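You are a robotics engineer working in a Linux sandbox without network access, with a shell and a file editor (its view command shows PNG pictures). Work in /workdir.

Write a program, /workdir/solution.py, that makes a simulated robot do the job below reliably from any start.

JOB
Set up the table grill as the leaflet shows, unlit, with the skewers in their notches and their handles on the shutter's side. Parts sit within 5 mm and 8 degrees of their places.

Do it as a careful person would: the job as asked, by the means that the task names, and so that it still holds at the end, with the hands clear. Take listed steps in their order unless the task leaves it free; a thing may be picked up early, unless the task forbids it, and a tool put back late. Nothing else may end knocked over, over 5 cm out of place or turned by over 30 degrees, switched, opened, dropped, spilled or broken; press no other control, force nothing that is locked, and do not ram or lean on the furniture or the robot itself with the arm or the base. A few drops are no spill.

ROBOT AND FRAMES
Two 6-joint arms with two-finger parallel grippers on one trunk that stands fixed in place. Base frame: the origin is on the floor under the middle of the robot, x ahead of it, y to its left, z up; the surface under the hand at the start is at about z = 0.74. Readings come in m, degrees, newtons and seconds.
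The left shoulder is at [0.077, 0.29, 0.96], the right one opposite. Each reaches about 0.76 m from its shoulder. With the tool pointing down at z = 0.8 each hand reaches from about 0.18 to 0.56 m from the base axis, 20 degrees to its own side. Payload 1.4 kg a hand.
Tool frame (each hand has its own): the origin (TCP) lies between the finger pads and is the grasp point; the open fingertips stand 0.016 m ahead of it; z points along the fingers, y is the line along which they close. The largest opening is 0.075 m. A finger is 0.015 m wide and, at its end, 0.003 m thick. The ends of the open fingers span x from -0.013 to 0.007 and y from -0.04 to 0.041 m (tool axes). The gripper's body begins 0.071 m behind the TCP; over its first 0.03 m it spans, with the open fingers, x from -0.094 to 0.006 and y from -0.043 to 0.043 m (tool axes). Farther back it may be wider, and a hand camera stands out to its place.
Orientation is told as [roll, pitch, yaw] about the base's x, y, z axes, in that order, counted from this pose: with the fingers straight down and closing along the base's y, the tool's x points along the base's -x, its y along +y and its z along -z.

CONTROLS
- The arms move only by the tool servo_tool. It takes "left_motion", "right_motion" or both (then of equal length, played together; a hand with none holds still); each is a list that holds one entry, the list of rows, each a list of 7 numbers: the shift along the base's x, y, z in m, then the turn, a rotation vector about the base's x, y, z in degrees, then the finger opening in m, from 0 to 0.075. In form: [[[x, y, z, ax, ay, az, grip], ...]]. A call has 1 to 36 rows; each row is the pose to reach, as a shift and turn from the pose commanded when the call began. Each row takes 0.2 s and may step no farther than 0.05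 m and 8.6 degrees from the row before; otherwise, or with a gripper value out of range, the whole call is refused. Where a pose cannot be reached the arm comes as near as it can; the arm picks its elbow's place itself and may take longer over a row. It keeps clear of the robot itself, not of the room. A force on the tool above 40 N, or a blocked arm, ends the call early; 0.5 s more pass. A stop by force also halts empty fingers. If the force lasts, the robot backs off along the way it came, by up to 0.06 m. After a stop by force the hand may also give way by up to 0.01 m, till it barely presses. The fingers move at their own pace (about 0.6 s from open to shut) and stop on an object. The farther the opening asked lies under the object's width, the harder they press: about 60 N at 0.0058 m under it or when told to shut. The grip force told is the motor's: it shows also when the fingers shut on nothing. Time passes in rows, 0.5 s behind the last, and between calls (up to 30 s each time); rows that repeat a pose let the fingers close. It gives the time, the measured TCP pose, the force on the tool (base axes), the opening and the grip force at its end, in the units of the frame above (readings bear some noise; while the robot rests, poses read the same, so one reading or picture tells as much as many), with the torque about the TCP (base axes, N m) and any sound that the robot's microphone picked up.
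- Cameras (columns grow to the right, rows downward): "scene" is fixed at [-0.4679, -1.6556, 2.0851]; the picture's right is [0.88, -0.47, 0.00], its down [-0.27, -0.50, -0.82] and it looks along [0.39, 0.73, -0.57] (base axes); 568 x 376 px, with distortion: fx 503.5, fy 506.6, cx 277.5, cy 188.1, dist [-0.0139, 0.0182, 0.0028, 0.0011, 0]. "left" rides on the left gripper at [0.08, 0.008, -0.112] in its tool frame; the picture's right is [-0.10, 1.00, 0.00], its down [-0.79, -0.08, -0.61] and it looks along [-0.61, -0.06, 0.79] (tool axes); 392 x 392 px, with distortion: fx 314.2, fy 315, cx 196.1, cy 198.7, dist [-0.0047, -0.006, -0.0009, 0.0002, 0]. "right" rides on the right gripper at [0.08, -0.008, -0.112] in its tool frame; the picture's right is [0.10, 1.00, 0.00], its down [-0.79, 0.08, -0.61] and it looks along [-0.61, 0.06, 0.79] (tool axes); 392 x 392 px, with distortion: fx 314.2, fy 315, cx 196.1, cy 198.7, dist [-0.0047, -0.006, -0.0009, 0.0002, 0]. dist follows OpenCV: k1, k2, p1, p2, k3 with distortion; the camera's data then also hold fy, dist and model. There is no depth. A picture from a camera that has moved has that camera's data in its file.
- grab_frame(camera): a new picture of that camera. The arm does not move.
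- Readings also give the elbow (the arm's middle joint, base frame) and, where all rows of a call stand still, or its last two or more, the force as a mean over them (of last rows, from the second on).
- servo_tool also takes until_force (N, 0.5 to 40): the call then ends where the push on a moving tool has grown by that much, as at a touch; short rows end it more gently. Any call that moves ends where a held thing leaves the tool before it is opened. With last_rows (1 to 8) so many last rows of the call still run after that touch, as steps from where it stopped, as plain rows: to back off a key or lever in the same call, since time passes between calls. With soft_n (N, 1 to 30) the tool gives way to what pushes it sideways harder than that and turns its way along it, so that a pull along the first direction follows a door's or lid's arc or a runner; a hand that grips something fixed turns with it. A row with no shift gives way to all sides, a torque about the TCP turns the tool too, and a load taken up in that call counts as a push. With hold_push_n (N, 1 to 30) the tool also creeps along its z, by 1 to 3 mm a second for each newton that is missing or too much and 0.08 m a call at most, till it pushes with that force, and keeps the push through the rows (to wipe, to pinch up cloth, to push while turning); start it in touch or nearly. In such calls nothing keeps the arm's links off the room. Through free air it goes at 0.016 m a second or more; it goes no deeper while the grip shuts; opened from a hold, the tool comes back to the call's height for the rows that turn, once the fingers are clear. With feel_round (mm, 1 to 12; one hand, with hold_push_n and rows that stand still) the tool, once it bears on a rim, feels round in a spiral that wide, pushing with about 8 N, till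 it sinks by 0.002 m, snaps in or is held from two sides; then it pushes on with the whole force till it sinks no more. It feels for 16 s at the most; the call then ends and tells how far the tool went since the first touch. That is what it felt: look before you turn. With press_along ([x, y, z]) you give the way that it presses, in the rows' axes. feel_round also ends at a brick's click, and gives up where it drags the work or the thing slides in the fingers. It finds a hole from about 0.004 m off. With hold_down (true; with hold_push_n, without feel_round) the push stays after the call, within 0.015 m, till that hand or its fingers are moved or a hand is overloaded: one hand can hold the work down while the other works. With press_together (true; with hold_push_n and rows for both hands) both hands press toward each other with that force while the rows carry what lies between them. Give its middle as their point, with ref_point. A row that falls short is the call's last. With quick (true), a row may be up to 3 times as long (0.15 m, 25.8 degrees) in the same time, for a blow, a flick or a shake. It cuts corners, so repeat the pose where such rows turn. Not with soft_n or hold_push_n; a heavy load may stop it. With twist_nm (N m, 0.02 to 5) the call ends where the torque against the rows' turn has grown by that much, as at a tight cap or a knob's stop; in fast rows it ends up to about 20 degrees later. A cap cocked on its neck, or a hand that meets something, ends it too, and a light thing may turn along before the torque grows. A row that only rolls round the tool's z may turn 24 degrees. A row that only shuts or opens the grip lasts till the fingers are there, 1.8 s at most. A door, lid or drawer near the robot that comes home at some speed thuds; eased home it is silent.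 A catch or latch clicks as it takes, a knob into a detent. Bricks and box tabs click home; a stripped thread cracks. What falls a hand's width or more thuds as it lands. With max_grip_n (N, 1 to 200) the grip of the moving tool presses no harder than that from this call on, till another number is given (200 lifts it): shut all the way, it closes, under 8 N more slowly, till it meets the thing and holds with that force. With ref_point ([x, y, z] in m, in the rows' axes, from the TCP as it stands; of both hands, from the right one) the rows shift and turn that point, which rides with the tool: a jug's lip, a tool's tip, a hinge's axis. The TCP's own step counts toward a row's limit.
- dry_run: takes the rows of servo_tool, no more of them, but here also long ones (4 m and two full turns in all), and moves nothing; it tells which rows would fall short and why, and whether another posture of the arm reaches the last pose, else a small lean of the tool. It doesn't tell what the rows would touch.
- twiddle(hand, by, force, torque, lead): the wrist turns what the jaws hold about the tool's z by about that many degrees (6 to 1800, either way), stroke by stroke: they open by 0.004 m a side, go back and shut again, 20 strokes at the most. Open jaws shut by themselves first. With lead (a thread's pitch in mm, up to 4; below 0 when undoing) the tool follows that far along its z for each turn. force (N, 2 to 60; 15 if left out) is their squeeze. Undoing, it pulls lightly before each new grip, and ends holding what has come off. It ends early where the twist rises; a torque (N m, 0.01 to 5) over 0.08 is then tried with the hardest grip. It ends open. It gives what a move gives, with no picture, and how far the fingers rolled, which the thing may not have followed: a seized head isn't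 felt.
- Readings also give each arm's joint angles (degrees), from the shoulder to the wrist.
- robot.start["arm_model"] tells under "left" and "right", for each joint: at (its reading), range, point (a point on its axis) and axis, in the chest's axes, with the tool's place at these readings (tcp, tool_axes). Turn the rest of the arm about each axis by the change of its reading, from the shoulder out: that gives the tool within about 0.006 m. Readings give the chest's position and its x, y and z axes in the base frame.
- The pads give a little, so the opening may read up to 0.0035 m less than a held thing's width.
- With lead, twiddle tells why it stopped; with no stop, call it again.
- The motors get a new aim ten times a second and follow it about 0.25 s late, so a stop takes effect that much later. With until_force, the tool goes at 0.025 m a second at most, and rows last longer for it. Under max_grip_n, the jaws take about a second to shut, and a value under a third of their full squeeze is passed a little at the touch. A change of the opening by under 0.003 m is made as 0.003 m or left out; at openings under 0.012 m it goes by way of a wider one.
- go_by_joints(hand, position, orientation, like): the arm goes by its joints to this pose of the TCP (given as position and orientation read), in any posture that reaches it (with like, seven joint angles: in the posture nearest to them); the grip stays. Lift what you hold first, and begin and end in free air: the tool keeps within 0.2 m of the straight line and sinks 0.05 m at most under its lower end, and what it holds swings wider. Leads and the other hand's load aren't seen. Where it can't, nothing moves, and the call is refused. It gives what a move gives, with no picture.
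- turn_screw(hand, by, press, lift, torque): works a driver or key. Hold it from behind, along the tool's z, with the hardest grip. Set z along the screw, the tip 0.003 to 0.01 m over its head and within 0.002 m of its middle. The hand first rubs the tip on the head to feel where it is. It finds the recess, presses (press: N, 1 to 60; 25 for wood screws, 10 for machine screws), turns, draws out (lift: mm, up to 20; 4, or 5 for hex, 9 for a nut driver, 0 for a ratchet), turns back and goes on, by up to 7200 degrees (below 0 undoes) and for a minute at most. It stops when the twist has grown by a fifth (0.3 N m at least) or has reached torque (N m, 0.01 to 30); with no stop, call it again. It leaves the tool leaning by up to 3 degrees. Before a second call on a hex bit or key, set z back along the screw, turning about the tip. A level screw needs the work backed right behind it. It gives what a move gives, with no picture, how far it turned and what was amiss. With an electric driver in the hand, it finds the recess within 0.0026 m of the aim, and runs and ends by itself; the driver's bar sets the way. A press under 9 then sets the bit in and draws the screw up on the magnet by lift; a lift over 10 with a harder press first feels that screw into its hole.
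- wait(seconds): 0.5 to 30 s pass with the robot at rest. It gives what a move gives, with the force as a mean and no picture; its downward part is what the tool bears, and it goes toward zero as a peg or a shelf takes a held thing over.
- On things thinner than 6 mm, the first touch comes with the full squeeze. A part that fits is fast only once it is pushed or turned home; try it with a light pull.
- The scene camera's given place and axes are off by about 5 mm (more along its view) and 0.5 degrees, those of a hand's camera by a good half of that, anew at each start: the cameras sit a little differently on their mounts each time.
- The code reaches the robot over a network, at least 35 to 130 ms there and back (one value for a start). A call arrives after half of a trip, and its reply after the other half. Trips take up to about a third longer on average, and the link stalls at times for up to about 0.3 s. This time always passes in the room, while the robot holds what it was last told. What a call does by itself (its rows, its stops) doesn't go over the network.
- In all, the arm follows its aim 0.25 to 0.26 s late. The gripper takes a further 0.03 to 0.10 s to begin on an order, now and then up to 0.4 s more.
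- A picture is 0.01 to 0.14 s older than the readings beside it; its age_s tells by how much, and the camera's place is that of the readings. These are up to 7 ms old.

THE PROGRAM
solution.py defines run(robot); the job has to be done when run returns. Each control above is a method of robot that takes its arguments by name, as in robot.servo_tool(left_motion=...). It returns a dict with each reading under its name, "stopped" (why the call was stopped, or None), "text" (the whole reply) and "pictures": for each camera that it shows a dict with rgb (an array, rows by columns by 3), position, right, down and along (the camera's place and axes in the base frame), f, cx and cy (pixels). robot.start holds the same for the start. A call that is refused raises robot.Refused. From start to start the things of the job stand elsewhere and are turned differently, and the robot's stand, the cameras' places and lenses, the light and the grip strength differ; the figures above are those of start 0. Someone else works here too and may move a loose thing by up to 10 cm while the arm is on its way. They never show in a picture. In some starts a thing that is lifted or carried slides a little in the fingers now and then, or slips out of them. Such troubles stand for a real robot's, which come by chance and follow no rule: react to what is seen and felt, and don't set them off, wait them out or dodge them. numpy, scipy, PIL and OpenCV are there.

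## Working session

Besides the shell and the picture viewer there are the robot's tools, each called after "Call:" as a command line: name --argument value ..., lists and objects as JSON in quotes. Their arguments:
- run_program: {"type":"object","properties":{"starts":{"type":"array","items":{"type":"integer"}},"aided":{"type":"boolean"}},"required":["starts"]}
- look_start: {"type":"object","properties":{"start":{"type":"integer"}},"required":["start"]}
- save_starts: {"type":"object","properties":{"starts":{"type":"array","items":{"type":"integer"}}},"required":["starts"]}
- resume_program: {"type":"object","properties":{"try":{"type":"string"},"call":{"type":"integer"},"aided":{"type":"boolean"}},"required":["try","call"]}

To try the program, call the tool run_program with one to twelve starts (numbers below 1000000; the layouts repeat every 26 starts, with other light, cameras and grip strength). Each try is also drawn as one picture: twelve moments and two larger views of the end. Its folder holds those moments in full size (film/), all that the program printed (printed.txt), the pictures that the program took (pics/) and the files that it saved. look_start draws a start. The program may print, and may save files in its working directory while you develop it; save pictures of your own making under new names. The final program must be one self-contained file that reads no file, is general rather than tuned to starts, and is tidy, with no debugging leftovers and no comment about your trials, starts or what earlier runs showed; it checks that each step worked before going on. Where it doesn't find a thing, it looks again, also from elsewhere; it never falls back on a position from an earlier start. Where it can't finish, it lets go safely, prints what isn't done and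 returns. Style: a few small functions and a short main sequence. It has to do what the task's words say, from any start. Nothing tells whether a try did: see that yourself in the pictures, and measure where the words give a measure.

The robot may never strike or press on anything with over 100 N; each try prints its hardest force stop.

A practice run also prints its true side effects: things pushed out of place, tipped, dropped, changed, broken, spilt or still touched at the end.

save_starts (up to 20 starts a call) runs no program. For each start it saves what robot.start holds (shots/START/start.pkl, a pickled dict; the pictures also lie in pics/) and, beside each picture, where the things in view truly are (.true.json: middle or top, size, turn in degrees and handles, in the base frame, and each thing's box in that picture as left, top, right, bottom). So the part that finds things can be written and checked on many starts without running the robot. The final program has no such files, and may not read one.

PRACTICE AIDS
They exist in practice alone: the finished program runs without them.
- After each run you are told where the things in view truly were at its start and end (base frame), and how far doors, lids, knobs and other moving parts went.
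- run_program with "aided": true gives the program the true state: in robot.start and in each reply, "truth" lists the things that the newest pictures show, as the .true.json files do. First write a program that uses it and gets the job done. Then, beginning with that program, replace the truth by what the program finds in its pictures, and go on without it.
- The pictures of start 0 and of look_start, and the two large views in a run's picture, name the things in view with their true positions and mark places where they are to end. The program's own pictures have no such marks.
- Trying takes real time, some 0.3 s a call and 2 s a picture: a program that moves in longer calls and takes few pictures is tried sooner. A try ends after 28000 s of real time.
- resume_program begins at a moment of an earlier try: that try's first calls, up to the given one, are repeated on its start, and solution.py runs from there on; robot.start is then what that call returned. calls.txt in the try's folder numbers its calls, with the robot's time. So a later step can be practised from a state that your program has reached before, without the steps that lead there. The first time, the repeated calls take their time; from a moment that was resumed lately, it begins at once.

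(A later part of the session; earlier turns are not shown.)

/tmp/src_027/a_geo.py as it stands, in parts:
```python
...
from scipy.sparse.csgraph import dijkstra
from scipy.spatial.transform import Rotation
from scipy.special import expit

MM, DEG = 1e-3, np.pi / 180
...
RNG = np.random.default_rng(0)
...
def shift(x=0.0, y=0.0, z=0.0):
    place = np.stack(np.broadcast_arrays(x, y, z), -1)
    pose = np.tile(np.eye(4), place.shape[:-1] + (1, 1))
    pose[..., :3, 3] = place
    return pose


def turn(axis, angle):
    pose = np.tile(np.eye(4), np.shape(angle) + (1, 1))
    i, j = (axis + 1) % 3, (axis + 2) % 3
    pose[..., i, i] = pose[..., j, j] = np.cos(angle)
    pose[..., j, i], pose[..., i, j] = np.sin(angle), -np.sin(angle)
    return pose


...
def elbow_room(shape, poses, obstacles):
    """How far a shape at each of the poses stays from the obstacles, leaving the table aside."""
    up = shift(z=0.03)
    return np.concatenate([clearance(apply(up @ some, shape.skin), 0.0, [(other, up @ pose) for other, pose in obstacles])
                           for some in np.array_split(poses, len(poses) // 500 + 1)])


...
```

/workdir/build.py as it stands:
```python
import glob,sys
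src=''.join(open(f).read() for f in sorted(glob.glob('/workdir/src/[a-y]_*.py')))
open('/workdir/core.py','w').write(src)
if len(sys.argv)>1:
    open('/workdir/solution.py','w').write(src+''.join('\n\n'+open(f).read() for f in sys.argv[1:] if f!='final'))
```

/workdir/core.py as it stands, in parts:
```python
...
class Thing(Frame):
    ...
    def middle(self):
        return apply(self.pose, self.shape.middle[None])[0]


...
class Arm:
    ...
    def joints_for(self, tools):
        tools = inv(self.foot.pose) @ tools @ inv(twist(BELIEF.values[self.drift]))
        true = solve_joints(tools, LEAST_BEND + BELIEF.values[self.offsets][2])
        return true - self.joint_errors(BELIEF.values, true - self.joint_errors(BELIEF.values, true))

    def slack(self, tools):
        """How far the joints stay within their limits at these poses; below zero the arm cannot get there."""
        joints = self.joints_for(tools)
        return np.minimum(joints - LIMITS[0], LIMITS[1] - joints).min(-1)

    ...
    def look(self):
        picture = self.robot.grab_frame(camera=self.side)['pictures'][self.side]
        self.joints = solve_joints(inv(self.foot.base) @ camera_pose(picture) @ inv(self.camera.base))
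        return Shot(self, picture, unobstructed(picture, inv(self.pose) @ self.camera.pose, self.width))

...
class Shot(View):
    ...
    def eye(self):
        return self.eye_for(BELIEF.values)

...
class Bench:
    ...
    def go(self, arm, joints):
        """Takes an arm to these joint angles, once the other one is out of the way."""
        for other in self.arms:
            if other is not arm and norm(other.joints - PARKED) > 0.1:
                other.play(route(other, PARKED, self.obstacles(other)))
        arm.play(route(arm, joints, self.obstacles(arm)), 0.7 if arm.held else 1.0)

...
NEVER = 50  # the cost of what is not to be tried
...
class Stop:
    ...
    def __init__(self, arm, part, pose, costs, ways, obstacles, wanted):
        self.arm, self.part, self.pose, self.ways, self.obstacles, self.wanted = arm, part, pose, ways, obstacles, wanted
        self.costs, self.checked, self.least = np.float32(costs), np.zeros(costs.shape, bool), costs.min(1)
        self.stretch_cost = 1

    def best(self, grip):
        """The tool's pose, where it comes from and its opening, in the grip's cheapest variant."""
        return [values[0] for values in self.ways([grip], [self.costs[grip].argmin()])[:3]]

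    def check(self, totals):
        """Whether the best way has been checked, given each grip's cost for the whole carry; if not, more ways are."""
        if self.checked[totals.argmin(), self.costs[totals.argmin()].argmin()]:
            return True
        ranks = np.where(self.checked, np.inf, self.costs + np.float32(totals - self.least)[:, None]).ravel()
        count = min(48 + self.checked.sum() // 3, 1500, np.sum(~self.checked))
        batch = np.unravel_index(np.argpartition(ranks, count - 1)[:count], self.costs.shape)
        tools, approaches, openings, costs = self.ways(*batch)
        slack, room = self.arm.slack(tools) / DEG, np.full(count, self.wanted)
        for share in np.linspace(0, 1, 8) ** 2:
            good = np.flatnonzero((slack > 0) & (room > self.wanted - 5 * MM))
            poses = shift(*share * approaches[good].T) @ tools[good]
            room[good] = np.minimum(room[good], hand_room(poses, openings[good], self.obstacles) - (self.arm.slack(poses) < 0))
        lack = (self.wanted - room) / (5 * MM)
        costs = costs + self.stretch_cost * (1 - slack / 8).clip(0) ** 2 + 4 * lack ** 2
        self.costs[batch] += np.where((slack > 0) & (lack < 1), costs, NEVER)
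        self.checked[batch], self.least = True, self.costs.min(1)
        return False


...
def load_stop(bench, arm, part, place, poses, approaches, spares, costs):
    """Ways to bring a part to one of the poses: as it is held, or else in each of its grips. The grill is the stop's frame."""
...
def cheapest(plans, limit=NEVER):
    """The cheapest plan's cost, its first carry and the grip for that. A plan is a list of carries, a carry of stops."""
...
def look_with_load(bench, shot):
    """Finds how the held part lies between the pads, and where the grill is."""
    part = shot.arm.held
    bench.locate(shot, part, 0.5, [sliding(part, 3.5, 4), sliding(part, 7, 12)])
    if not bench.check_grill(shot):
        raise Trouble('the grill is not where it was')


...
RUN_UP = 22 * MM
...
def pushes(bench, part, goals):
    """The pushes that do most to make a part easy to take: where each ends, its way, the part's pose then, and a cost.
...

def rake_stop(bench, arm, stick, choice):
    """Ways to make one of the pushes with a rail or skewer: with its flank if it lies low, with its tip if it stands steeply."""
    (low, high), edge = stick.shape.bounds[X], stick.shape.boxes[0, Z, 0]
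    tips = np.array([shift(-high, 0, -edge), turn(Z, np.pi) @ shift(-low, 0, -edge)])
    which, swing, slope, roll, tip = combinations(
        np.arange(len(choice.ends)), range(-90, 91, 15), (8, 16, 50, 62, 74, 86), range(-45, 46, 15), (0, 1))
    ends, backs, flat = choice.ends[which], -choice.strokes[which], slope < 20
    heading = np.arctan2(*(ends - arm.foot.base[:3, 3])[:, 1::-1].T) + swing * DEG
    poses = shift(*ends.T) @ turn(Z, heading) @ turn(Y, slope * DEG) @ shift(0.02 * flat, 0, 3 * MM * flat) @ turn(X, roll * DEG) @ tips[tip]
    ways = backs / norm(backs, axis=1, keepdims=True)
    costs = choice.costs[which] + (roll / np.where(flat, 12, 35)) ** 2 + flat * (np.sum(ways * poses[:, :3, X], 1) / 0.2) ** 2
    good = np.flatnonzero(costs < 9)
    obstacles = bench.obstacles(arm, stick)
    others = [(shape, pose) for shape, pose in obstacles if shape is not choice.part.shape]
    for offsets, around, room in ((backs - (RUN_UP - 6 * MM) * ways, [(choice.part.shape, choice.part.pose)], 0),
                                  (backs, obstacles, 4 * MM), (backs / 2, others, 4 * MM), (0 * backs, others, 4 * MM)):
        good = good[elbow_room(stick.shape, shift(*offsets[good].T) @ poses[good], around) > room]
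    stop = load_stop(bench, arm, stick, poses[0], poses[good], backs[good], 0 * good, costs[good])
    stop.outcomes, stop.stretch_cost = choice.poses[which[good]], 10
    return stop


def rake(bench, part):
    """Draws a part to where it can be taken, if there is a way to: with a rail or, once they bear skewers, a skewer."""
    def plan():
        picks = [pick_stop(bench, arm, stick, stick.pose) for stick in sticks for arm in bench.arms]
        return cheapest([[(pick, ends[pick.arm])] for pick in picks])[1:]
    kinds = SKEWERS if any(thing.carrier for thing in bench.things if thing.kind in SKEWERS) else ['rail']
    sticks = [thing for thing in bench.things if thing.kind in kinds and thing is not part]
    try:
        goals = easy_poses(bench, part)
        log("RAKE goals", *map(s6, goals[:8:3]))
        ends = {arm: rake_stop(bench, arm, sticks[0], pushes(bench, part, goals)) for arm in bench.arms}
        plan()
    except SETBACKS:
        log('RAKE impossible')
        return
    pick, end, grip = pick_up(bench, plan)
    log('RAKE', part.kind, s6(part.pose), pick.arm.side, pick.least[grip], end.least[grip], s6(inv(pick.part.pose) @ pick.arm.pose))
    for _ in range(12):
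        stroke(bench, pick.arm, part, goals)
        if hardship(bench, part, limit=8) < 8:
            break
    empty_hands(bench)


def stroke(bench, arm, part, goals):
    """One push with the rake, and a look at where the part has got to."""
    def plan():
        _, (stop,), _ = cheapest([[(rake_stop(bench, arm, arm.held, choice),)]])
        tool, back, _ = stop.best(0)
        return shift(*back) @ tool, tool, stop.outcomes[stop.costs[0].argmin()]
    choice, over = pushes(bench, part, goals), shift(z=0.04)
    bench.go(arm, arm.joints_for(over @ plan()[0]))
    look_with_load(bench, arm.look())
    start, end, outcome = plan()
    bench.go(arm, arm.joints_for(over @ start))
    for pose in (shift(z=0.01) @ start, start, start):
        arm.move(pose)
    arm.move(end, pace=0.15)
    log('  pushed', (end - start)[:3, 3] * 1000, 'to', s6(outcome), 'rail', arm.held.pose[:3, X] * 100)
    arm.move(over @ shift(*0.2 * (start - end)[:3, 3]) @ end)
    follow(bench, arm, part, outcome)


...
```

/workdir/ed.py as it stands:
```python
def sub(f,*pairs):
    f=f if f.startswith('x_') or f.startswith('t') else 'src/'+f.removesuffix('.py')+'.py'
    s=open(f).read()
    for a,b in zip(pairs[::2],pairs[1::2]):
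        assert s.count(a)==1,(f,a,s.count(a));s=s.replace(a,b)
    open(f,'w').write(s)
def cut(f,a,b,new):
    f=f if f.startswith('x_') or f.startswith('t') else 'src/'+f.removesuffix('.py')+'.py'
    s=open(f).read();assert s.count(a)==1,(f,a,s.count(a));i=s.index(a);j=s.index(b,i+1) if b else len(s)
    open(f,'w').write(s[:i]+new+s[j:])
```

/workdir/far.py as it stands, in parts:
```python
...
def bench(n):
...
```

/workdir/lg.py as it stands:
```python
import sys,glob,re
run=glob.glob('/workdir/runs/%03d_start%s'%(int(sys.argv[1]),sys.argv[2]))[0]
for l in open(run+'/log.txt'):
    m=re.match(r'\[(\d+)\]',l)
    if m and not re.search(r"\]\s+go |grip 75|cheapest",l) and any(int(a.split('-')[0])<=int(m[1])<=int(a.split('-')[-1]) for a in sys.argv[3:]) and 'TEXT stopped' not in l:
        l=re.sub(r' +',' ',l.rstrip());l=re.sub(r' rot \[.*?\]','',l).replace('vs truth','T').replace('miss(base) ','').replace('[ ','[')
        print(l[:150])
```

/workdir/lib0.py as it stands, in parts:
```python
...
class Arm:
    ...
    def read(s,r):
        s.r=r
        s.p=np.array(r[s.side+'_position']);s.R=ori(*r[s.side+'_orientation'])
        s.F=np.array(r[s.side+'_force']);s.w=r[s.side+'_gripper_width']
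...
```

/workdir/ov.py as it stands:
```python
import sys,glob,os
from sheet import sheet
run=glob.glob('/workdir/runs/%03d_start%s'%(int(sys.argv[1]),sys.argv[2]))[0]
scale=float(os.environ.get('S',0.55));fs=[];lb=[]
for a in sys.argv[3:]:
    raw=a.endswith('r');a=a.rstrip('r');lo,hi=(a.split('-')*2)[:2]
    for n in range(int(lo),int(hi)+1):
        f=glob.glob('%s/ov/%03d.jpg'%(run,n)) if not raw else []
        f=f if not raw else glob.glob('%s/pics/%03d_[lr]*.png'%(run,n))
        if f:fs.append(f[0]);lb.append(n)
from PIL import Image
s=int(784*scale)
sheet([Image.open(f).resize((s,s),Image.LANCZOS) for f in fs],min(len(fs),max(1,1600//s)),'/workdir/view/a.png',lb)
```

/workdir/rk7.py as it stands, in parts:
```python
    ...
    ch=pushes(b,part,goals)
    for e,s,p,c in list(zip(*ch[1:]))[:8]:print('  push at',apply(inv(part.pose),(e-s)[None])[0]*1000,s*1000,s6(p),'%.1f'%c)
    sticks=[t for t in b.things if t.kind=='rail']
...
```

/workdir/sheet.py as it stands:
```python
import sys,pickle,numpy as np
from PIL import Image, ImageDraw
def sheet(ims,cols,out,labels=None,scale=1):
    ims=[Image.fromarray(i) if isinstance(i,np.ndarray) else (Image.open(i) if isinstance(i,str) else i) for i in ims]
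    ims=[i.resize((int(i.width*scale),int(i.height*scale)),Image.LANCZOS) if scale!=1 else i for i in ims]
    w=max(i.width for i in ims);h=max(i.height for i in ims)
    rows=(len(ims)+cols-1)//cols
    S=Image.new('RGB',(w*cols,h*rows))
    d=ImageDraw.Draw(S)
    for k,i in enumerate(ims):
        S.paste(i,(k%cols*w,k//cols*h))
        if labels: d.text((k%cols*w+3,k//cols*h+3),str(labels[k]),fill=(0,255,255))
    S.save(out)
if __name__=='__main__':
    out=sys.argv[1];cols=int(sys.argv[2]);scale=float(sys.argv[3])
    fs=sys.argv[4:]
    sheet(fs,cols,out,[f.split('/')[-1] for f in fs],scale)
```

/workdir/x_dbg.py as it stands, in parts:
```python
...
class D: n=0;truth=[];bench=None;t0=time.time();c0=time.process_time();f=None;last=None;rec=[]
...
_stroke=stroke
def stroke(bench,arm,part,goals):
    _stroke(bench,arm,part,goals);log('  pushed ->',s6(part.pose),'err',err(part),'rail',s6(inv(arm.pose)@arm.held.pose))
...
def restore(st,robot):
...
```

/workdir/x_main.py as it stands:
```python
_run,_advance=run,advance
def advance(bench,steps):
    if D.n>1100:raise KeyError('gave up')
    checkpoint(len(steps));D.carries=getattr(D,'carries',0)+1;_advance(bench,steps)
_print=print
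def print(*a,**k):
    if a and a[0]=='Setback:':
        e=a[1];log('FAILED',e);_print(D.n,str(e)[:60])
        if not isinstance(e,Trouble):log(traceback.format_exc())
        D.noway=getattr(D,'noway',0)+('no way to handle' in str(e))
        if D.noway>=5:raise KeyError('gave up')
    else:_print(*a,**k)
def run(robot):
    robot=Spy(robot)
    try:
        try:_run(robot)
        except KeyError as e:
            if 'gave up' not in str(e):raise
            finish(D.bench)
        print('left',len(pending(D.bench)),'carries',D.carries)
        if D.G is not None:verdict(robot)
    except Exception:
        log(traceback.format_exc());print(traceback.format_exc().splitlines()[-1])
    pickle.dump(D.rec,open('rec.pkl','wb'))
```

```bash
cd /workdir && export OMP_NUM_THREADS=1 && PYTHONPATH=. python - <<'E'
from ed import *
sub('g_grip','''        self.stretch_cost = 1
''','','''        costs = costs + self.stretch_cost * (1 - slack / 8).clip(0) ** 2 + 4 * lack ** 2
        self.costs[batch] += np.where((slack > 0) & (lack < 1), costs, NEVER)''','''        self.costs[batch] += np.where((slack > 0) & (lack < 1), costs + (1 - slack / 8).clip(0) ** 2 + 4 * lack ** 2, NEVER)''')
cut('i_slide','def rake_stop(','def rake(bench','''def rake_poses(arm, stick, spots, ways):
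    """Chance poses in which a stick pushes at these spots, with its flank if it lies low or else with its tip; and costs."""
    (low, high), (steep, side, end) = stick.shape.bounds[X], RNG.uniform(size=(3, len(spots))) > np.array([[0.2], [0.5], [0.5]])
    swing, slope, roll = RNG.uniform(-1, 1, (3, len(spots)))
    heading = np.where(steep, np.arctan2(*(spots - arm.foot.base[:3, 3])[:, 1::-1].T) + 1.5 * swing,
                       np.arctan2(ways[:, Y], ways[:, X]) + np.pi * (side - 0.5) + 0.3 * swing)
    poses = turn(Z, heading) @ turn(Y, np.where(steep, 66 + 22 * slope, 12 + 7 * slope) * DEG) @ turn(X, np.where(steep, np.pi, 0.3) * roll)
    tip = stick.shape.size / 2 * (0, 1, 1) * (stick.kind == 'rail')
    lead, sunk = abs(np.einsum('ni,nij->nj', ways, poses[:, :3, :3])) @ tip, abs(poses[:, Z, :3]) @ tip
    spots = spots - ways * lead[:, None] + np.outer(sunk, (0, 0, 1)) + 0.02 * ~steep[:, None] * poses[:, :3, X] * (1, 1, 0)
    poses = shift(*spots.T) @ poses @ turn(Z, np.pi * end) @ shift(-np.where(end, low, high), 0, -stick.shape.middle[Z])
    return poses, np.where(steep, (1 - slope) ** 2 / 4, swing ** 2 + roll ** 2)


def rake_stop(bench, arm, stick, choice):
    """Ways to make one of the pushes with a rail or a skewer, so that nothing else touches and the arm has reach to spare."""
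    which = RNG.choice(len(choice.ends), 40000 if stick is arm.held else 4000, p=softmax(-choice.costs / 2))
    backs = -choice.strokes[which]
    ways = -backs / norm(backs, axis=1, keepdims=True)
    poses, costs = rake_poses(arm, stick, choice.ends[which], ways)
    stop = load_stop(bench, arm, stick, poses[0], poses, backs, 0 * costs, costs + choice.costs[which])
    for row, costs in enumerate(stop.costs):
        tools = stop.ways([row], slice(None))[0]
        costs += NEVER * (np.minimum(arm.slack(tools), arm.slack(shift(*(backs + (0, 0, 0.04)).T) @ tools)) < 3 * DEG)
    good, part = np.flatnonzero(stop.costs.min(0) < NEVER), choice.part
    for offsets, around, room in ((backs + (RUN_UP - 3 * MM) * ways, [(part.shape, part.pose)], 0), (backs, stop.obstacles, 4 * MM), *(
            (share * backs, [other for other in stop.obstacles if other[0] is not part.shape], 4 * MM) for share in (0, 0.5))):
        good = good[elbow_room(stick.shape, shift(*offsets[good].T) @ poses[good], around) > room]
    stop.costs += NEVER * ~np.isin(np.arange(len(poses)), good)
    stop.least, stop.outcomes = stop.costs.min(1), choice.poses[which]
    return stop


''')
cut('i_slide','def stroke(','    for pose in (shift(z=0.01)','''def stroke(bench, arm, part, goals):
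    """One push with the rake, and a look at where the part has got to."""
    _, (stop,), _ = cheapest([[(rake_stop(bench, arm, arm.held, pushes(bench, part, goals)),)]])
    (tool, back, _), outcome, over = stop.best(0), stop.outcomes[stop.costs[0].argmin()], shift(z=0.04)
    sticks = np.array([shift(*back), np.eye(4)]) @ tool @ inv(arm.pose) @ arm.held.pose
    bench.go(arm, arm.joints_for(over @ shift(*back) @ tool))
    look_with_load(bench, arm.look())
    start, end = sticks @ inv(arm.held.pose) @ arm.pose
''')
sub('i_slide',"    for pose in (shift(z=0.01) @ start, start, start):","    for pose in (over @ start, shift(z=0.01) @ start, start, start):")
s=open('src/a_geo.py').read()
print([l for l in s.split('\n') if 'import' in l])
sub('a_geo','from scipy.spatial.transform import Rotation\n','from scipy.spatial.transform import Rotation\nfrom scipy.special import softmax\n')
E
python build.py x_dbg.py x_main.py; sed -i 's/for e,s,p,c in list(zip(\*ch\[1:\]))\[:8\]/for e,s,p,c in list(zip(*ch[1:]))[:3]/; s/^b=load/def log(*a):pass\nb=load/' rk7.py
(python rk7.py 27 179 563 charcoal) > /tmp/o1 2>&1 & (python rk7.py 27 172 487 leek;python rk7.py 27 179 563 leek) > /tmp/o2 2>&1; wait; cat /tmp/o1 /tmp/o2
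```

```text
['import itertools', 'from collections import Counter, namedtuple', 'from contextlib import suppress', 'from copy import copy', 'from functools import cached_property, lru_cache', 'from types import SimpleNamespace', 'import cv2', 'import numpy as np', 'from numpy.linalg import inv, norm', 'from scipy.linalg import block_diag', 'from scipy.ndimage import maximum_filter', 'from scipy.sparse.csgraph import dijkstra', 'from scipy.spatial.transform import Rotation', 'from scipy.special import expit']
charcoal (757.0 18.7 740.0|0.0 -0.1 72.4) [np.float64(0.752), np.float64(0.766)]
goals (736.1 -71.6 740.0|0.0 -0.0 21.5) (717.5 -81.2 740.0|0.1 -0.0 12.1) (707.4 -83.6 740.0|0.0 -0.1 40.8) 11.238197363
  push at [64.5  0.   7. ] [-15.7 -49.6  -0.1] (747.9 -9.9 740.0|0.0 -0.1 72.4) 0.0
  push at [62.8  8.6  7. ] [  4.8 -51.8  -0. ] (758.7 -0.4 740.0|0.0 -0.1 34.8) 1.7
  push at [64.5  0.   7. ] [-11.2 -35.3  -0. ] (752.4 4.4 740.0|0.0 -0.1 72.4) 2.1
[(280, 4000), (280, 4000)] 4.8805724170000016
cost 0.0 left pick 0.0 grip (22.0 0.0 18.0|0.0 0.0 0.0) [ 0.  0. -1.] rail axis [-6.   0.  99.8] back [15.7 49.6  0.1] joints [-10.9  77.2  46.1 -35.2  35.4   1.5] 5.07788659
leek (775.1 274.6 740.0|0.1 -0.1 106.7) [np.float64(0.721), np.float64(0.911)]
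goals (768.5 270.8 740.0|0.0 -0.1 144.1) (766.2 266.0 740.0|0.0 -0.1 149.6) (774.3 276.2 740.0|0.0 -0.1 159.0) 11.250444922
  push at [ 30.  -36.4   7. ] [-49.8 -14.9  -0. ] (765.0 271.6 740.0|0.0 -0.1 144.0) 0.0
  push at [ 21.4 -34.7   7. ] [-51.7   5.6   0. ] (766.0 275.6 740.0|0.0 -0.1 142.7) 0.7
  push at [ 38.6 -34.7   7. ] [-40.1 -33.2  -0.1] (763.5 265.1 740.0|0.0 -0.1 145.8) 0.7
[(280, 4000), (280, 4000)] 4.502710008999999
cost 0.0 left pick 0.0 grip (22.0 0.0 18.0|0.0 0.0 0.0) [ 0.  0. -1.] rail axis [-3.4  1.3 99.9] back [49.8 14.9  0. ] joints [-11.6  64.   70.5 -52.  -45.4  -4.4] 4.676647156
leek (772.2 234.1 740.1|0.0 -0.1 104.7) [np.float64(0.721), np.float64(0.884)]
goals (734.1 202.5 740.1|-0.0 -0.1 159.9) (723.8 192.1 740.1|0.0 -0.1 121.3) (744.5 236.3 740.1|-0.0 -0.1 174.7) 13.512053213000002
  push at [ 16.  -36.4   7. ] [-69.6 -18.3  -0. ] (740.5 225.8 740.0|-0.0 -0.1 166.7) 0.0
  push at [ 24.6 -34.7   7. ] [-57.  -44.   -0.1] (738.4 208.0 740.0|0.0 -0.1 150.8) 0.5
  push at [ -1.6 -34.7   7. ] [-71.3  10.3  -0. ] (734.1 239.5 740.1|-0.0 -0.1 159.6) 1.0
[(280, 4000), (280, 4000)] 4.670939804999998
cost 0.0 left pick 0.0 grip (22.0 0.0 18.0|0.0 0.0 0.0) [ 0.  0. -1.] rail axis [-5.8 -1.6 99.8] back [69.6 18.3  0. ] joints [  5.4  60.9  80.8 -53.6  35.6   1.4] 4.896763227999999
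```

```bash
cd /workdir && PYTHONPATH=. python - <<'E'
from ed import *
sub('a_geo','from scipy.special import softmax\n','','import expit','import expit, softmax')
E
cat > res.py <<'E'
# python res.py RUN START CK [max more calls] : builds a solution.py that goes on from that checkpoint
import sys,base64,zlib,os
run,s,n=sys.argv[1:4];more=int(sys.argv[4]) if len(sys.argv)>4 else 700
blob=base64.b64encode(zlib.compress(open('runs/%03d_start%s/ck/%s.pkl'%(int(run),s,n),'rb').read())).decode()
open('x_res.py','w').write('''import base64,zlib
_B=Bench;_ts=take_stock;D.first=True;D.limit=%d
def Bench(robot):
    global Bench
    Bench=_B;b=restore(pickle.loads(zlib.decompress(base64.b64decode(%r))),robot);return b
def take_stock(b):
    if not D.first:_ts(b)
    D.first=False
'''%(int(n)+more,blob))
os.system('python build.py x_dbg.py x_main.py x_res.py')
E
sed -i "s/if D.n>1100:/if D.n>getattr(D,'limit',1100):/" x_main.py; python res.py 27 179 563 350; ls -la solution.py; sed -n '560,566p' runs/027_start179/calls.txt | cut -c1-150
```

```text
-rw-r--r-- 1 agent agent 4272393 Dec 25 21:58 solution.py
560 1123.8 s servo_tool
561 1123.9 s grab_frame
562 1126.4 s servo_tool
563 1126.5 s grab_frame
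564 1159.1 s servo_tool
565 1161.3 s servo_tool
566 1161.4 s grab_frame
```

Call:
resume_program --try "027_start179" --call 563 --aided true

```text
start 179: the program ran to its end; ended at 2179 s after 402 calls; force stops 0; side effects: none; picture: runs/028_start179/film.png
truly, at the start (base frame, m): ash pan middle [0.684, -0.203, 0.752], turned -102.0 degrees; fire grate middle [0.435, -0.161, 0.752], turned -94.0 degrees; fire grate middle [0.556, -0.179, 0.752], turned -90.0 degrees; charcoal stick middle [0.441, -0.306, 0.751], turned -12.0 degrees; charcoal stick middle [0.551, -0.296, 0.751], turned 5.0 degrees; charcoal stick middle [0.763, 0.041, 0.751], turned 73.0 degrees; charcoal stick middle [0.5, 0.019, 0.751], turned -93.0 degrees; vent shutter middle [0.396, 0.329, 0.766], turned -105.0 degrees; skewer rail middle [0.387, 0.12, 0.752], turned -90.0 degrees; skewer rail middle [0.443, 0.044, 0.752], turned -82.0 degrees; chicken skewer middle [0.478, 0.316, 0.754], turned 2.0 degrees; leek skewer middle [0.622, 0.32, 0.754], turned 2.0 degrees; chicken skewer middle [0.526, 0.317, 0.754], turned 2.0 degrees; leek skewer middle [0.774, 0.241, 0.75], turned 17.0 degrees; chicken skewer middle [0.574, 0.319, 0.754], turned 2.0 degrees; shutter holder middle [0.396, 0.329, 0.748], turned -105.0 degrees
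truly, at the end (base frame, m): fire grate middle [0.579, 0.126, 0.798], turned -75.0 degrees; fire grate middle [0.608, 0.013, 0.798], turned -75.0 degrees; charcoal stick middle [0.557, 0.114, 0.803], turned 106.0 degrees; charcoal stick middle [0.632, 0.023, 0.803], turned 106.0 degrees; charcoal stick middle [0.593, 0.007, 0.803], turned -78.0 degrees; charcoal stick middle [0.604, 0.128, 0.803], turned -76.0 degrees; vent shutter middle [0.525, 0.051, 0.779], turned 105.0 degrees; skewer rail middle [0.388, 0.122, 0.752], turned -90.0 degrees; skewer rail middle [0.443, 0.044, 0.752], turned -82.0 degrees; chicken skewer middle [0.478, 0.316, 0.754], turned 2.0 degrees; leek skewer middle [0.622, 0.32, 0.754], turned 2.0 degrees; chicken skewer middle [0.526, 0.317, 0.754], turned 2.0 degrees; leek skewer middle [0.774, 0.241, 0.75], turned 17.0 degrees; chicken skewer middle [0.574, 0.319, 0.754], turned 2.0 degrees; shutter holder middle [0.396, 0.33, 0.748], turned -105.0 degrees; drilled slat middle [0.406, -0.429, 0.75], turned 0.0 degrees
746 no way to handle the charcoal
800 no way to handle the charcoal
856 no way to handle the charcoal
904 no way to handle the charcoal
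left 8 carries 8
15 seen; char 8.0, chic 193.5 77/0, chic 194.0 77/0, chic 205.3 77/0, grat 3.5, leek 239.0 77/0, leek 265.5 -88/0, rail 139.6 -7/0, rail 196.2 -15/0
```

```bash
cd /workdir; python lg.py 28 179 563-760 | grep -v " loc . \(grill\|platter\)" | cut -c1-200 | head -150
```

```text
[563] CHECKPOINT 8 cpu 1 wall 888
[563] barred 0 strain 12
[563] after (22.0 0.0 0.0|-0.0 -0.0 -0.0) 53.0 47.0 18
[563] after (22.0 0.0 0.0|-0.0 -0.0 -0.0) 53.0 47.0 18
[563] RAKE goals (736.1 -71.6 740.0|0.0 -0.0 21.5) (717.5 -81.2 740.0|0.1 -0.0 12.1) (707.4 -83.6 740.0|0.0 -0.1 40.8)
[564] grip 25.0 -> 24.4
[566] loc l rail 0.89*/0.91 266 moved (-1.5 -1.2 0.2|-0.6 -0.1 0.2) T [1.7 -1.4 0.5] tilt 0
[566] loc l rail 0.87*/0.87 227 moved (-0.2 -0.2 -0.3|0.1 -0.0 0.2) T [2.1 -0.5 0.3] tilt 0
[567] move [0.4 -3. 1.1] F [0.4 -1.2 0.5]
[568] loc l rail 0.88*/0.89 260 moved (0.5 -0.1 0.1|-0.4 -0.0 -0.0) T [2.2 -1.3 0.5] tilt 0
[569] move [0.1 -1.3 -0.2] F [-2.1 1.4 0.3]
[570] move [-0.2 -0.7 0.6] F [-1.1 0.2 1.4]
[571] move [-0.4 1.2 0.5] F [-0.4 -0.8 0.7]
[572] grip 0.0 -> 8.9
[573] move [0. -0.7 -5.2] F [0.4 -0.2 -4.9]
[573] RAKE charcoal (756.9 18.8 740.0|0.0 -0.1 72.4) left 0.0 0.0010784025 (21.3 0.0 29.5|0.0 179.8 -0.0)
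[575] loc l rail 0.77*/0.76/0.76 142 moved (-0.3 -0.0 0.1|-0.8 0.1 0.2) T [-1. -1.2 2.5] tilt 88
[576] move [-1.1 -3.3 -3.2] F [7.5 -0.6 -6.2]
[577] move [-0.6 -1. 2.7] F [-5.5 -0.4 -3. ]
[578] move [0. 0.9 4.6] F [-0.7 -0.5 -2. ]
[579] move [-0.3 -0.5 -1. ] F [-6.5 1.6 -1.6]
[580] move [-0.2 1.7 -4.2] F [6.8 -0.8 -6.2]
[580] pushed [-15.7 -49.6 -0.1] to (747.9 -9.8 740.0|0.0 -0.1 72.4) rail [-4.3 1.7 99.9]
[581] move [1.1 -0.1 -1.2] F [1.9 -0.1 -4.8]
[583] loc l charcoal 0.92 44 moved (-0.1 -8.2 -0.1|-0.0 0.0 -1.3) T [0.1 -2. 0.9] tilt 0
[583] pushed -> (744.1 -5.0 740.0|0.1 0.0 -111.9) err [0.1 -2. 0.9] tilt 0 rail (21.7 -0.0 29.3|-0.3 -179.7 -1.3)
[585] loc l rail 0.66/0.84*/0.85 142 moved (-3.0 -0.1 -1.1|-0.3 0.1 0.0) T [-2.4 0. 1.6] tilt 89
[586] move [1. -0.9 -4.6] F [8.1 -1.6 -5.6]
[587] move [-0.8 0.9 5. ] F [1.5 -0.3 -1.9]
[588] move [-2.3 -0.1 1.4] F [-0.5 -0.5 -2.2]
[589] move [-0.3 0.4 -3.4] F [3.1 -0.5 -4.9]
[590] move [0.1 0.7 -4. ] F [7. -1.3 -5.4]
[590] pushed [-19.4 -48.3 -0.1] to (732.9 -32.8 739.9|0.1 0.0 -111.9) rail [-15.9 -9.7 98.2]
[591] move [1.2 0.5 1.9] F [-1.4 0.2 -5.1]
[593] loc l charcoal 1.00 47 moved (5.8 8.1 -0.2|0.0 0.0 1.6) T [-2.1 2.2 0.8] tilt 0
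[593] pushed -> (732.6 -29.5 739.9|0.0 -0.1 66.7) err [-2.1 2.2 0.8] tilt 0 rail (24.7 -0.1 30.4|-0.2 -179.6 -1.7)
[595] loc l rail 0.80*/0.83/0.83 142 moved (-0.0 -0.1 0.1|-0.1 -0.0 -0.0) T [-3.7 2.3 0.4] tilt 97
[596] move [0.1 -0.8 -4.7] F [1. -0.4 -5.2]
[597] move [1.7 1.9 3.9] F [4.2 -0.1 -4.4]
[598] move [-1.8 -0.2 1.1] F [-0.8 0.3 -3.4]
[599] move [-0.2 0.1 -0.8] F [-0.4 0.8 -3.5]
[600] move [-0.6 -0.8 -5.6] F [6.6 -1.7 -5.4]
[600] pushed [-20.6 -47.8 -0.1] to (720.7 -57.0 739.8|0.0 -0.1 66.7) rail [-34.4 -0.1 93.9]
[601] move [-0.1 -0. 2. ] F [4.8 -0.2 -6.7]
[603] loc l charcoal 1.00 57 moved (-4.8 -7.5 -0.4|-0.1 0.1 1.6) T [0.5 2.5 0.6] tilt 0
[603] pushed -> (722.2 -58.7 739.8|0.1 0.0 -114.7) err [0.5 2.5 0.6] tilt 0 rail (24.8 -0.2 30.2|-0.2 -179.6 -1.9)
[605] loc l rail 0.77*/0.78/0.78 142 moved (-0.0 0.0 -0.2|0.0 -0.1 -0.0) T [-1.7 0.1 1.9] tilt 70
[606] move [0.2 2.1 -7.3] F [6. -1.3 -5.1]
[607] move [-0.5 0.3 7.2] F [0.7 0. -2.2]
[608] move [-0.2 -0.8 -0.8] F [-0.1 0.1 -2.1]
[609] move [-0. 0.4 -0.5] F [-2. 0.4 -4.6]
[610] move [2.6 0. 1.9] F [-1.7 1.2 -3.8]
[610] pushed [-21.7 -47.2 -0.1] to (709.7 -85.9 739.7|0.1 0.0 -114.7) rail [-1.9 71.2 70.2]
[611] move [-1.9 -0.4 -3.9] F [3. -2.1 -5.5]
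[615] loc l charcoal 1.00 38 moved (2.6 11.1 -0.1|0.0 0.0 3.5) T [-0.4 0.8 0.5] tilt 0
[615] pushed -> (711.5 -78.9 739.7|-0.0 -0.1 59.8) err [-0.4 0.8 0.5] tilt 0 rail (24.8 -0.2 30.5|-0.2 -179.7 -1.9)
[616] loc l rail 0.84*/0.74/0.81 142 moved (-0.0 0.1 -0.1|0.0 -0.0 0.0) T [1.8 -1.3 2.5] tilt 40
[616] release (0.0 0.0 1.0|0.0 -0.0 0.0) opening 20
[618] move [-2.2 -1.5 1. ] F [-0.8 0.3 -2.6]
[619] loc l rail 0.80*/0.77/0.77 142 moved (0.0 -0.0 -0.1|-0.0 -0.0 0.0) T [2.8 -2.4 0.9] tilt 1
[620] move [-0.9 0. 0.6] F [-2.4 1.9 -3.8]
[621] move [1.1 -0.7 1. ] F [0.2 -1. -2.8]
[622] move [0.8 0. 0.4] F [-0.3 -1.1 -2.7]
[623] loc l rail 0.79*/0.83/0.82 142 moved (0.0 -0.0 -0.1|-0.0 -0.0 -0.0) T [1.5 -2.1 1. ] tilt 1
[623] bottom rail [-1. 0.8 0.3] top 0.4
[623] before release TRUE [-103.9 -141.7 -85.6] yaw -15 tilt 1
[624] grip 20.4 -> 20.7
[625] move [0.7 4.7 -0.8] F [2.1 -2.1 -0.4]
[631] loc r charcoal 0.99 59 moved (5.6 -6.9 0.9|-0.1 -0.2 3.0) T [-0.4 7.8 0.4] tilt 0
[632] grip 38.0 -> 39.6
[634] loc r charcoal 0.97 40 moved (-1.0 2.8 -1.1|-0.0 0.1 0.9) T [-1.4 5.9 0.4] tilt 0
[634] loc r leek 0.78*/0.77 131 moved (-0.8 -0.9 -0.9|0.1 0.0 -0.1) T [0.5 -1.6 1.1] tilt 0
[636] loc r charcoal 1.00 48 moved (-1.9 0.1 -0.2|0.0 0.1 0.7) T [-0.5 4.6 0.4] tilt 0
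[637] grip 44.4 -> 44.4
[639] loc r charcoal 0.98 39 moved (0.2 1.2 0.0|0.0 0.0 0.2) T [-1.1 4.1 0.4] tilt 0
[640] move [1.4 1.9 7.4] F [-5.6 -1. 0.5]
[641] loc r charcoal 1.00 36 moved (-0.6 1.4 -0.9|0.0 0.1 -0.0) T [-1.4 3. 0.3] tilt 0
[642] move [0.6 0.2 -1. ] F [0.8 0. 0. ]
[643] move [0.2 -0.6 0.9] F [-6.7 -1.1 2.4]
[644] move [1.8 -0.8 0.9] F [-6.7 -4.2 2.3]
[645] grip 0.0 -> 21.1
[646] move [-4.5 -0.9 -5. ] F [2. 0.4 -1.9]
[647] loc r charcoal 1.00 18 moved (0.0 0.0 -0.8|-0.5 1.0 -0.4) T [3.6 4. -2. ] tilt 12
[647] release (0.0 0.0 2.0|0.0 0.0 -0.0) opening 33
[649] move [-0.1 -1.3 2.7] F [-0.5 -0.4 1. ]
[650] loc r charcoal 0.92 17 moved (0.1 -0.0 -0.4|-0.2 0.9 -0.2) T [1.2 -1.3 -2.2] tilt 12
[651] move [0.7 -0.6 -0.2] F [-0.4 -0.9 0.7]
[652] move [-0.1 0.4 0.9] F [-1.7 -2.2 1.6]
[653] move [-0.3 -0.2 -0.6] F [0. 0.4 -0.1]
[654] loc r charcoal 1.00 17 moved (0.0 -0.1 -0.4|-0.2 0.7 -0.2) T [-0.7 -1. -3.1] tilt 13
[654] bottom charcoal [0.3 -0.6 -0.7] top -0.3
[654] before release TRUE [145.2 -92.8 -46.8] yaw 37 tilt 13
[655] grip 32.6 -> 32.9
[656] opened TRUE [149. -93.8 -51.8] yaw 36 tilt 0
[657] grip 32.6 -> 32.9
[658] move [-0.1 -1.6 -3.2] F [0.1 0.1 -1.2]
[659] PLACED charcoal (-0.0 0.0 0.0|-0.0 -0.0 -0.0) False
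[659] CHECKPOINT 8 cpu 151 wall 1311
[659] barred 0 strain 12
[659] after (22.0 0.0 0.0|0.0 0.0 0.0) 23.0 17.0 18
[659] after (22.0 0.0 0.0|0.0 0.0 0.0) 23.0 17.0 18
[662] loc l charcoal 0.94 64 moved (3.3 -3.0 0.6|0.0 -0.2 4.4) T [-0.7 -0.2 0.7] tilt 0
[663] grip 32.0 -> 31.8
[665] loc l charcoal 0.97 41 moved (1.2 -1.6 1.2|-0.0 -0.0 -0.1) T [0.5 -0.7 0.9] tilt 0
[666] move [0.5 -2. 5.2] F [-1. 1.6 0.5]
[667] loc l charcoal 1.00 41 moved (-0.2 1.9 -0.1|0.0 0.1 0.1) T [-0.4 0.4 0.9] tilt 0
[668] move [-0.4 0.5 -1.1] F [-2.8 3.8 0.5]
[669] move [2.2 -0.9 1.3] F [-2.9 3.6 -0.4]
[670] move [-1. 0.4 0.1] F [0.2 0.2 0.7]
[671] grip 0.0 -> 20.7
[672] move [0.1 0.4 -2.6] F [3.9 -3.7 -1.3]
[674] loc l charcoal 1.00 15 moved (0.2 -0.0 4.4|0.2 0.6 0.1) T [-2.5 -1.1 0.7] tilt 3
[674] release (1.5 0.0 16.5|0.0 8.0 0.0) opening 26
[676] move [0.4 -0.1 2.7] F [2.4 -0.3 0.6]
[677] loc l charcoal 0.94 16 moved (-0.0 0.1 -0.1|-0.1 -0.5 0.1) T [-3.1 -0.4 1.2] tilt 8
[678] move [0.9 0.7 1.5] F [-5.6 1.5 -0.3]
[679] move [0.3 1.2 -0.3] F [0.1 -0.4 1.8]
[680] move [-0.9 0.1 -1.9] F [-3.6 3.1 0. ]
[681] loc l charcoal 1.00 15 moved (-0.0 -0.0 0.0|0.1 -0.2 0.2) T [-4.1 0.8 1.1] tilt 8
[681] bottom charcoal [-1. -0.8 -2. ] top -1.8
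[682] move [1.5 -1.8 0.6] F [-4.3 1.8 -0.1]
[682] nudged [2.2 1.2 -1.1]
[683] move [0. -1.2 -1.9] F [5.1 -2.5 -0.4]
[683] nudged [1.1 -0.2 -3. ]
[683] before release TRUE [6. -1.7 13.2] yaw 0 tilt 8
[684] grip 26.2 -> 26.6
[685] opened TRUE [5.1 2.7 0.2] yaw -8 tilt 0
[686] grip 26.2 -> 26.6
[687] move [-2.1 -1.4 0.3] F [3. -0.8 -0.2]
[690] inspect charcoal 0.83 (4.8 4.5 -0.0|0.0 -0.0 -7.3)
[692] inspect charcoal 1.04 (4.6 4.5 -0.0|0.0 -0.0 -7.6)
[694] inspect charcoal 1.10 (5.5 4.2 0.0|-0.0 0.0 -7.0)
[694] inspected charcoal 1.10 err [0.4 1.5 -0.2] tilt 0 TRUE [5.1 2.7 0.2] yaw -8 tilt 0
[694] PLACED charcoal (5.5 4.2 0.0|-0.0 0.0 -7.0) False
[694] CHECKPOINT 8 cpu 197 wall 1432
[697] grip 31.3 -> 31.4
[700] move [-1.6 -2.1 0.4] F [-4.9 1.8 -0.1]
[702] move [0.6 -0.4 1.1] F [-1.8 0.5 0.5]
[703] move [-0.6 -0. 0.1] F [-0.2 0. 0.8]
[704] move [1.7 0.3 -1. ] F [-5.4 2. 0.1]
[705] grip 0.0 -> 18.1
[706] move [5.5 0.5 3.2] F [5.1 1.8 2. ]
[706] shoved [5.5 0.5 3.2]
[707] move [4.9 0.4 2.9] F [1.3 3.4 1.2]
[707] shoved [4.9 0.4 2.9]
[708] move [4.4 0.3 2. ] F [1.8 2.3 4.4]
[708] shoved [4.4 0.3 2. ]
[709] move [4. 0.1 2. ] F [7.1 1.8 7.2]
[709] before release TRUE [5.1 2.7 0.2] yaw -8 tilt 0
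[710] grip 31.3 -> 30.7
```

```bash
cd /workdir && python lg.py 28 179 694-748 | grep -v " loc . \(grill\|platter\)" | cut -c1-200 | head -70; grep -n "go l\|go r" runs/028_start179/log.txt | sed -n '1,200p' | awk -F'[][]' '$2>=673 && $2<=700' | cut -c1-160; grep "END" runs/028_start179/log.txt; ls runs/028_start179/ck; python ov.py 28 179 681 694 699 701
```

```text
[694] inspect charcoal 1.10 (5.5 4.2 0.0|-0.0 0.0 -7.0)
[694] inspected charcoal 1.10 err [0.4 1.5 -0.2] tilt 0 TRUE [5.1 2.7 0.2] yaw -8 tilt 0
[694] PLACED charcoal (5.5 4.2 0.0|-0.0 0.0 -7.0) False
[694] CHECKPOINT 8 cpu 197 wall 1432
[697] grip 31.3 -> 31.4
[700] move [-1.6 -2.1 0.4] F [-4.9 1.8 -0.1]
[702] move [0.6 -0.4 1.1] F [-1.8 0.5 0.5]
[703] move [-0.6 -0. 0.1] F [-0.2 0. 0.8]
[704] move [1.7 0.3 -1. ] F [-5.4 2. 0.1]
[705] grip 0.0 -> 18.1
[706] move [5.5 0.5 3.2] F [5.1 1.8 2. ]
[706] shoved [5.5 0.5 3.2]
[707] move [4.9 0.4 2.9] F [1.3 3.4 1.2]
[707] shoved [4.9 0.4 2.9]
[708] move [4.4 0.3 2. ] F [1.8 2.3 4.4]
[708] shoved [4.4 0.3 2. ]
[709] move [4. 0.1 2. ] F [7.1 1.8 7.2]
[709] before release TRUE [5.1 2.7 0.2] yaw -8 tilt 0
[710] grip 31.3 -> 30.7
[711] opened TRUE [2.3 7.6 0.2] yaw -3 tilt 0
[712] grip 31.3 -> 30.7
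[713] move [-19. -5.7 -11.4] F [5.3 -1.2 0.1]
[714] grip 31.3 -> 31.4
[716] inspect charcoal 0.66 (1.1 8.7 -0.0|0.0 -0.0 -2.6)
[718] inspect charcoal 1.00 (1.9 8.3 -0.0|-0.0 0.0 -2.4)
[720] inspect charcoal 1.11 (2.4 8.1 0.0|-0.0 0.0 -2.1)
[720] inspected charcoal 1.11 err [0.1 0.5 -0.2] tilt 0 TRUE [2.3 7.6 0.2] yaw -3 tilt 0
[720] CHECKPOINT 8 cpu 228 wall 1532
[723] grip 31.3 -> 31.4
[726] move [1.8 -1.9 -0.4] F [-3.7 1.5 -0.9]
[728] move [0.6 -0.4 0.8] F [0.5 0.4 1. ]
[729] move [-0.7 0. 1.6] F [-0.9 1.2 0.8]
[730] move [-1.1 1.1 -2.2] F [-4.6 2.2 1.2]
[731] grip 0.0 -> 17.8
[732] move [4.6 2.1 2. ] F [5.3 0. 1.6]
[732] shoved [4.6 2.1 2. ]
[733] move [4.5 1.8 1.7] F [1.2 3.2 2.8]
[733] shoved [4.5 1.8 1.7]
[734] move [3.5 0.1 1.3] F [-1.7 4.2 2. ]
[734] shoved [3.5 0.1 1.3]
[735] move [3.4 -0.2 1.6] F [6.5 2.2 5. ]
[735] before release TRUE [2.3 7.6 0.2] yaw -3 tilt 0
[736] grip 31.3 -> 31.1
[737] opened TRUE [3.2 7.4 0.2] yaw -3 tilt 0
[738] grip 31.3 -> 31.1
[739] move [-19.7 -5.9 -11. ] F [4.4 -1.5 0. ]
[742] inspect charcoal 0.78 (5.0 8.6 -0.0|-0.0 0.0 -2.8)
[744] inspect charcoal 0.65 (-1.7 -12.1 0.0|-0.0 -0.0 -0.9)
[746] inspect charcoal 0.61 (1.5 -12.2 0.0|0.0 0.0 -2.1)
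[746] inspected charcoal 0.61 err [-1.8 -19.5 -0.2] tilt 0 TRUE [3.2 7.4 0.2] yaw -3 tilt 0
[746] CHECKPOINT 8 cpu 262 wall 1635
[746] FAILED no way to handle the charcoal
193:[673]   go l [-23.2  59.5  40.7  53.1  23.5  49.2] miss [-0.2  0.5 -1.6  0.6 -0.1 -0.5] 0.3s
198:[675]   go l [-25.4  59.5  41.8  52.1  18.   50.6] miss [ 0.1  0.3 -0.   0.6  0.8 -0. ] 0.0s
218:[689]   go l [-25.6  55.8  41.1  64.9  16.8  62.2] miss [ 0.1  0.2 -0.1 -0.1  0.3 -0.6] 0.0s
221:[691]   go l [ -25.8   53.9   46.2   59.9   -2.7 -103. ] miss [-0.1  1.2 -3.7  2.6  0.2  0.8] 0.0s
224:[693]   go l [-14.7  46.5  49.6  68.3  23.4 -71.3] miss [-0.  -0.3  1.5 -1.1 -0.4 -0.5] 0.0s
231:[695]   go l [ -24.4   47.7   65.1   45.3    8.3 -110.6] miss [-0.1 -0.4  0.2 -0.3  0.5  0.4] 0.0s
234:[698]   go l [-18.1  58.3  46.6  56.7  29.6  73.2] miss [ 0.2 -0.8  1.3 -0.6 -0.1 -0.1] 0.1s
[965] END pan [ 0.3 -0.4 -0.5] yaw -1 tilt 0
[965] END grate [-3.3  1.1  0. ] yaw 0 tilt 0
[965] END grate [ 1.3 -0.1  0. ] yaw 0 tilt 0
[965] END charcoal [2.6 0.3 0.2] yaw 1 tilt 0
[965] END charcoal [-2.1  2.2  0.2] yaw 1 tilt 0
[965] END charcoal [3.2 7.4 0.2] yaw -3 tilt 0
[965] END charcoal [1.2 2.3 0.2] yaw -1 tilt 0
[965] END shutter [-0.9 -0.2 -0.1] yaw 0 tilt 0
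[965] END rail [-104.9 -141.4  -86.6] yaw -15 tilt 0
[965] END rail [ -15.3 -108.5  -86.6] yaw -7 tilt 0
[965] END chicken [-181.   -31.   -91.9] yaw 77 tilt 0
[965] END leek [-191.6  109.2  -92.1] yaw 77 tilt 0
[965] END chicken [-169.5   15.7  -91.9] yaw 77 tilt 0
[965] END leek [-75.9 235.5 -96.1] yaw -88 tilt 0
[965] END chicken [-159.    62.5  -91.9] yaw 77 tilt 0
563.pkl
659.pkl
694.pkl
720.pkl
746.pkl
800.pkl
856.pkl
904.pkl
```

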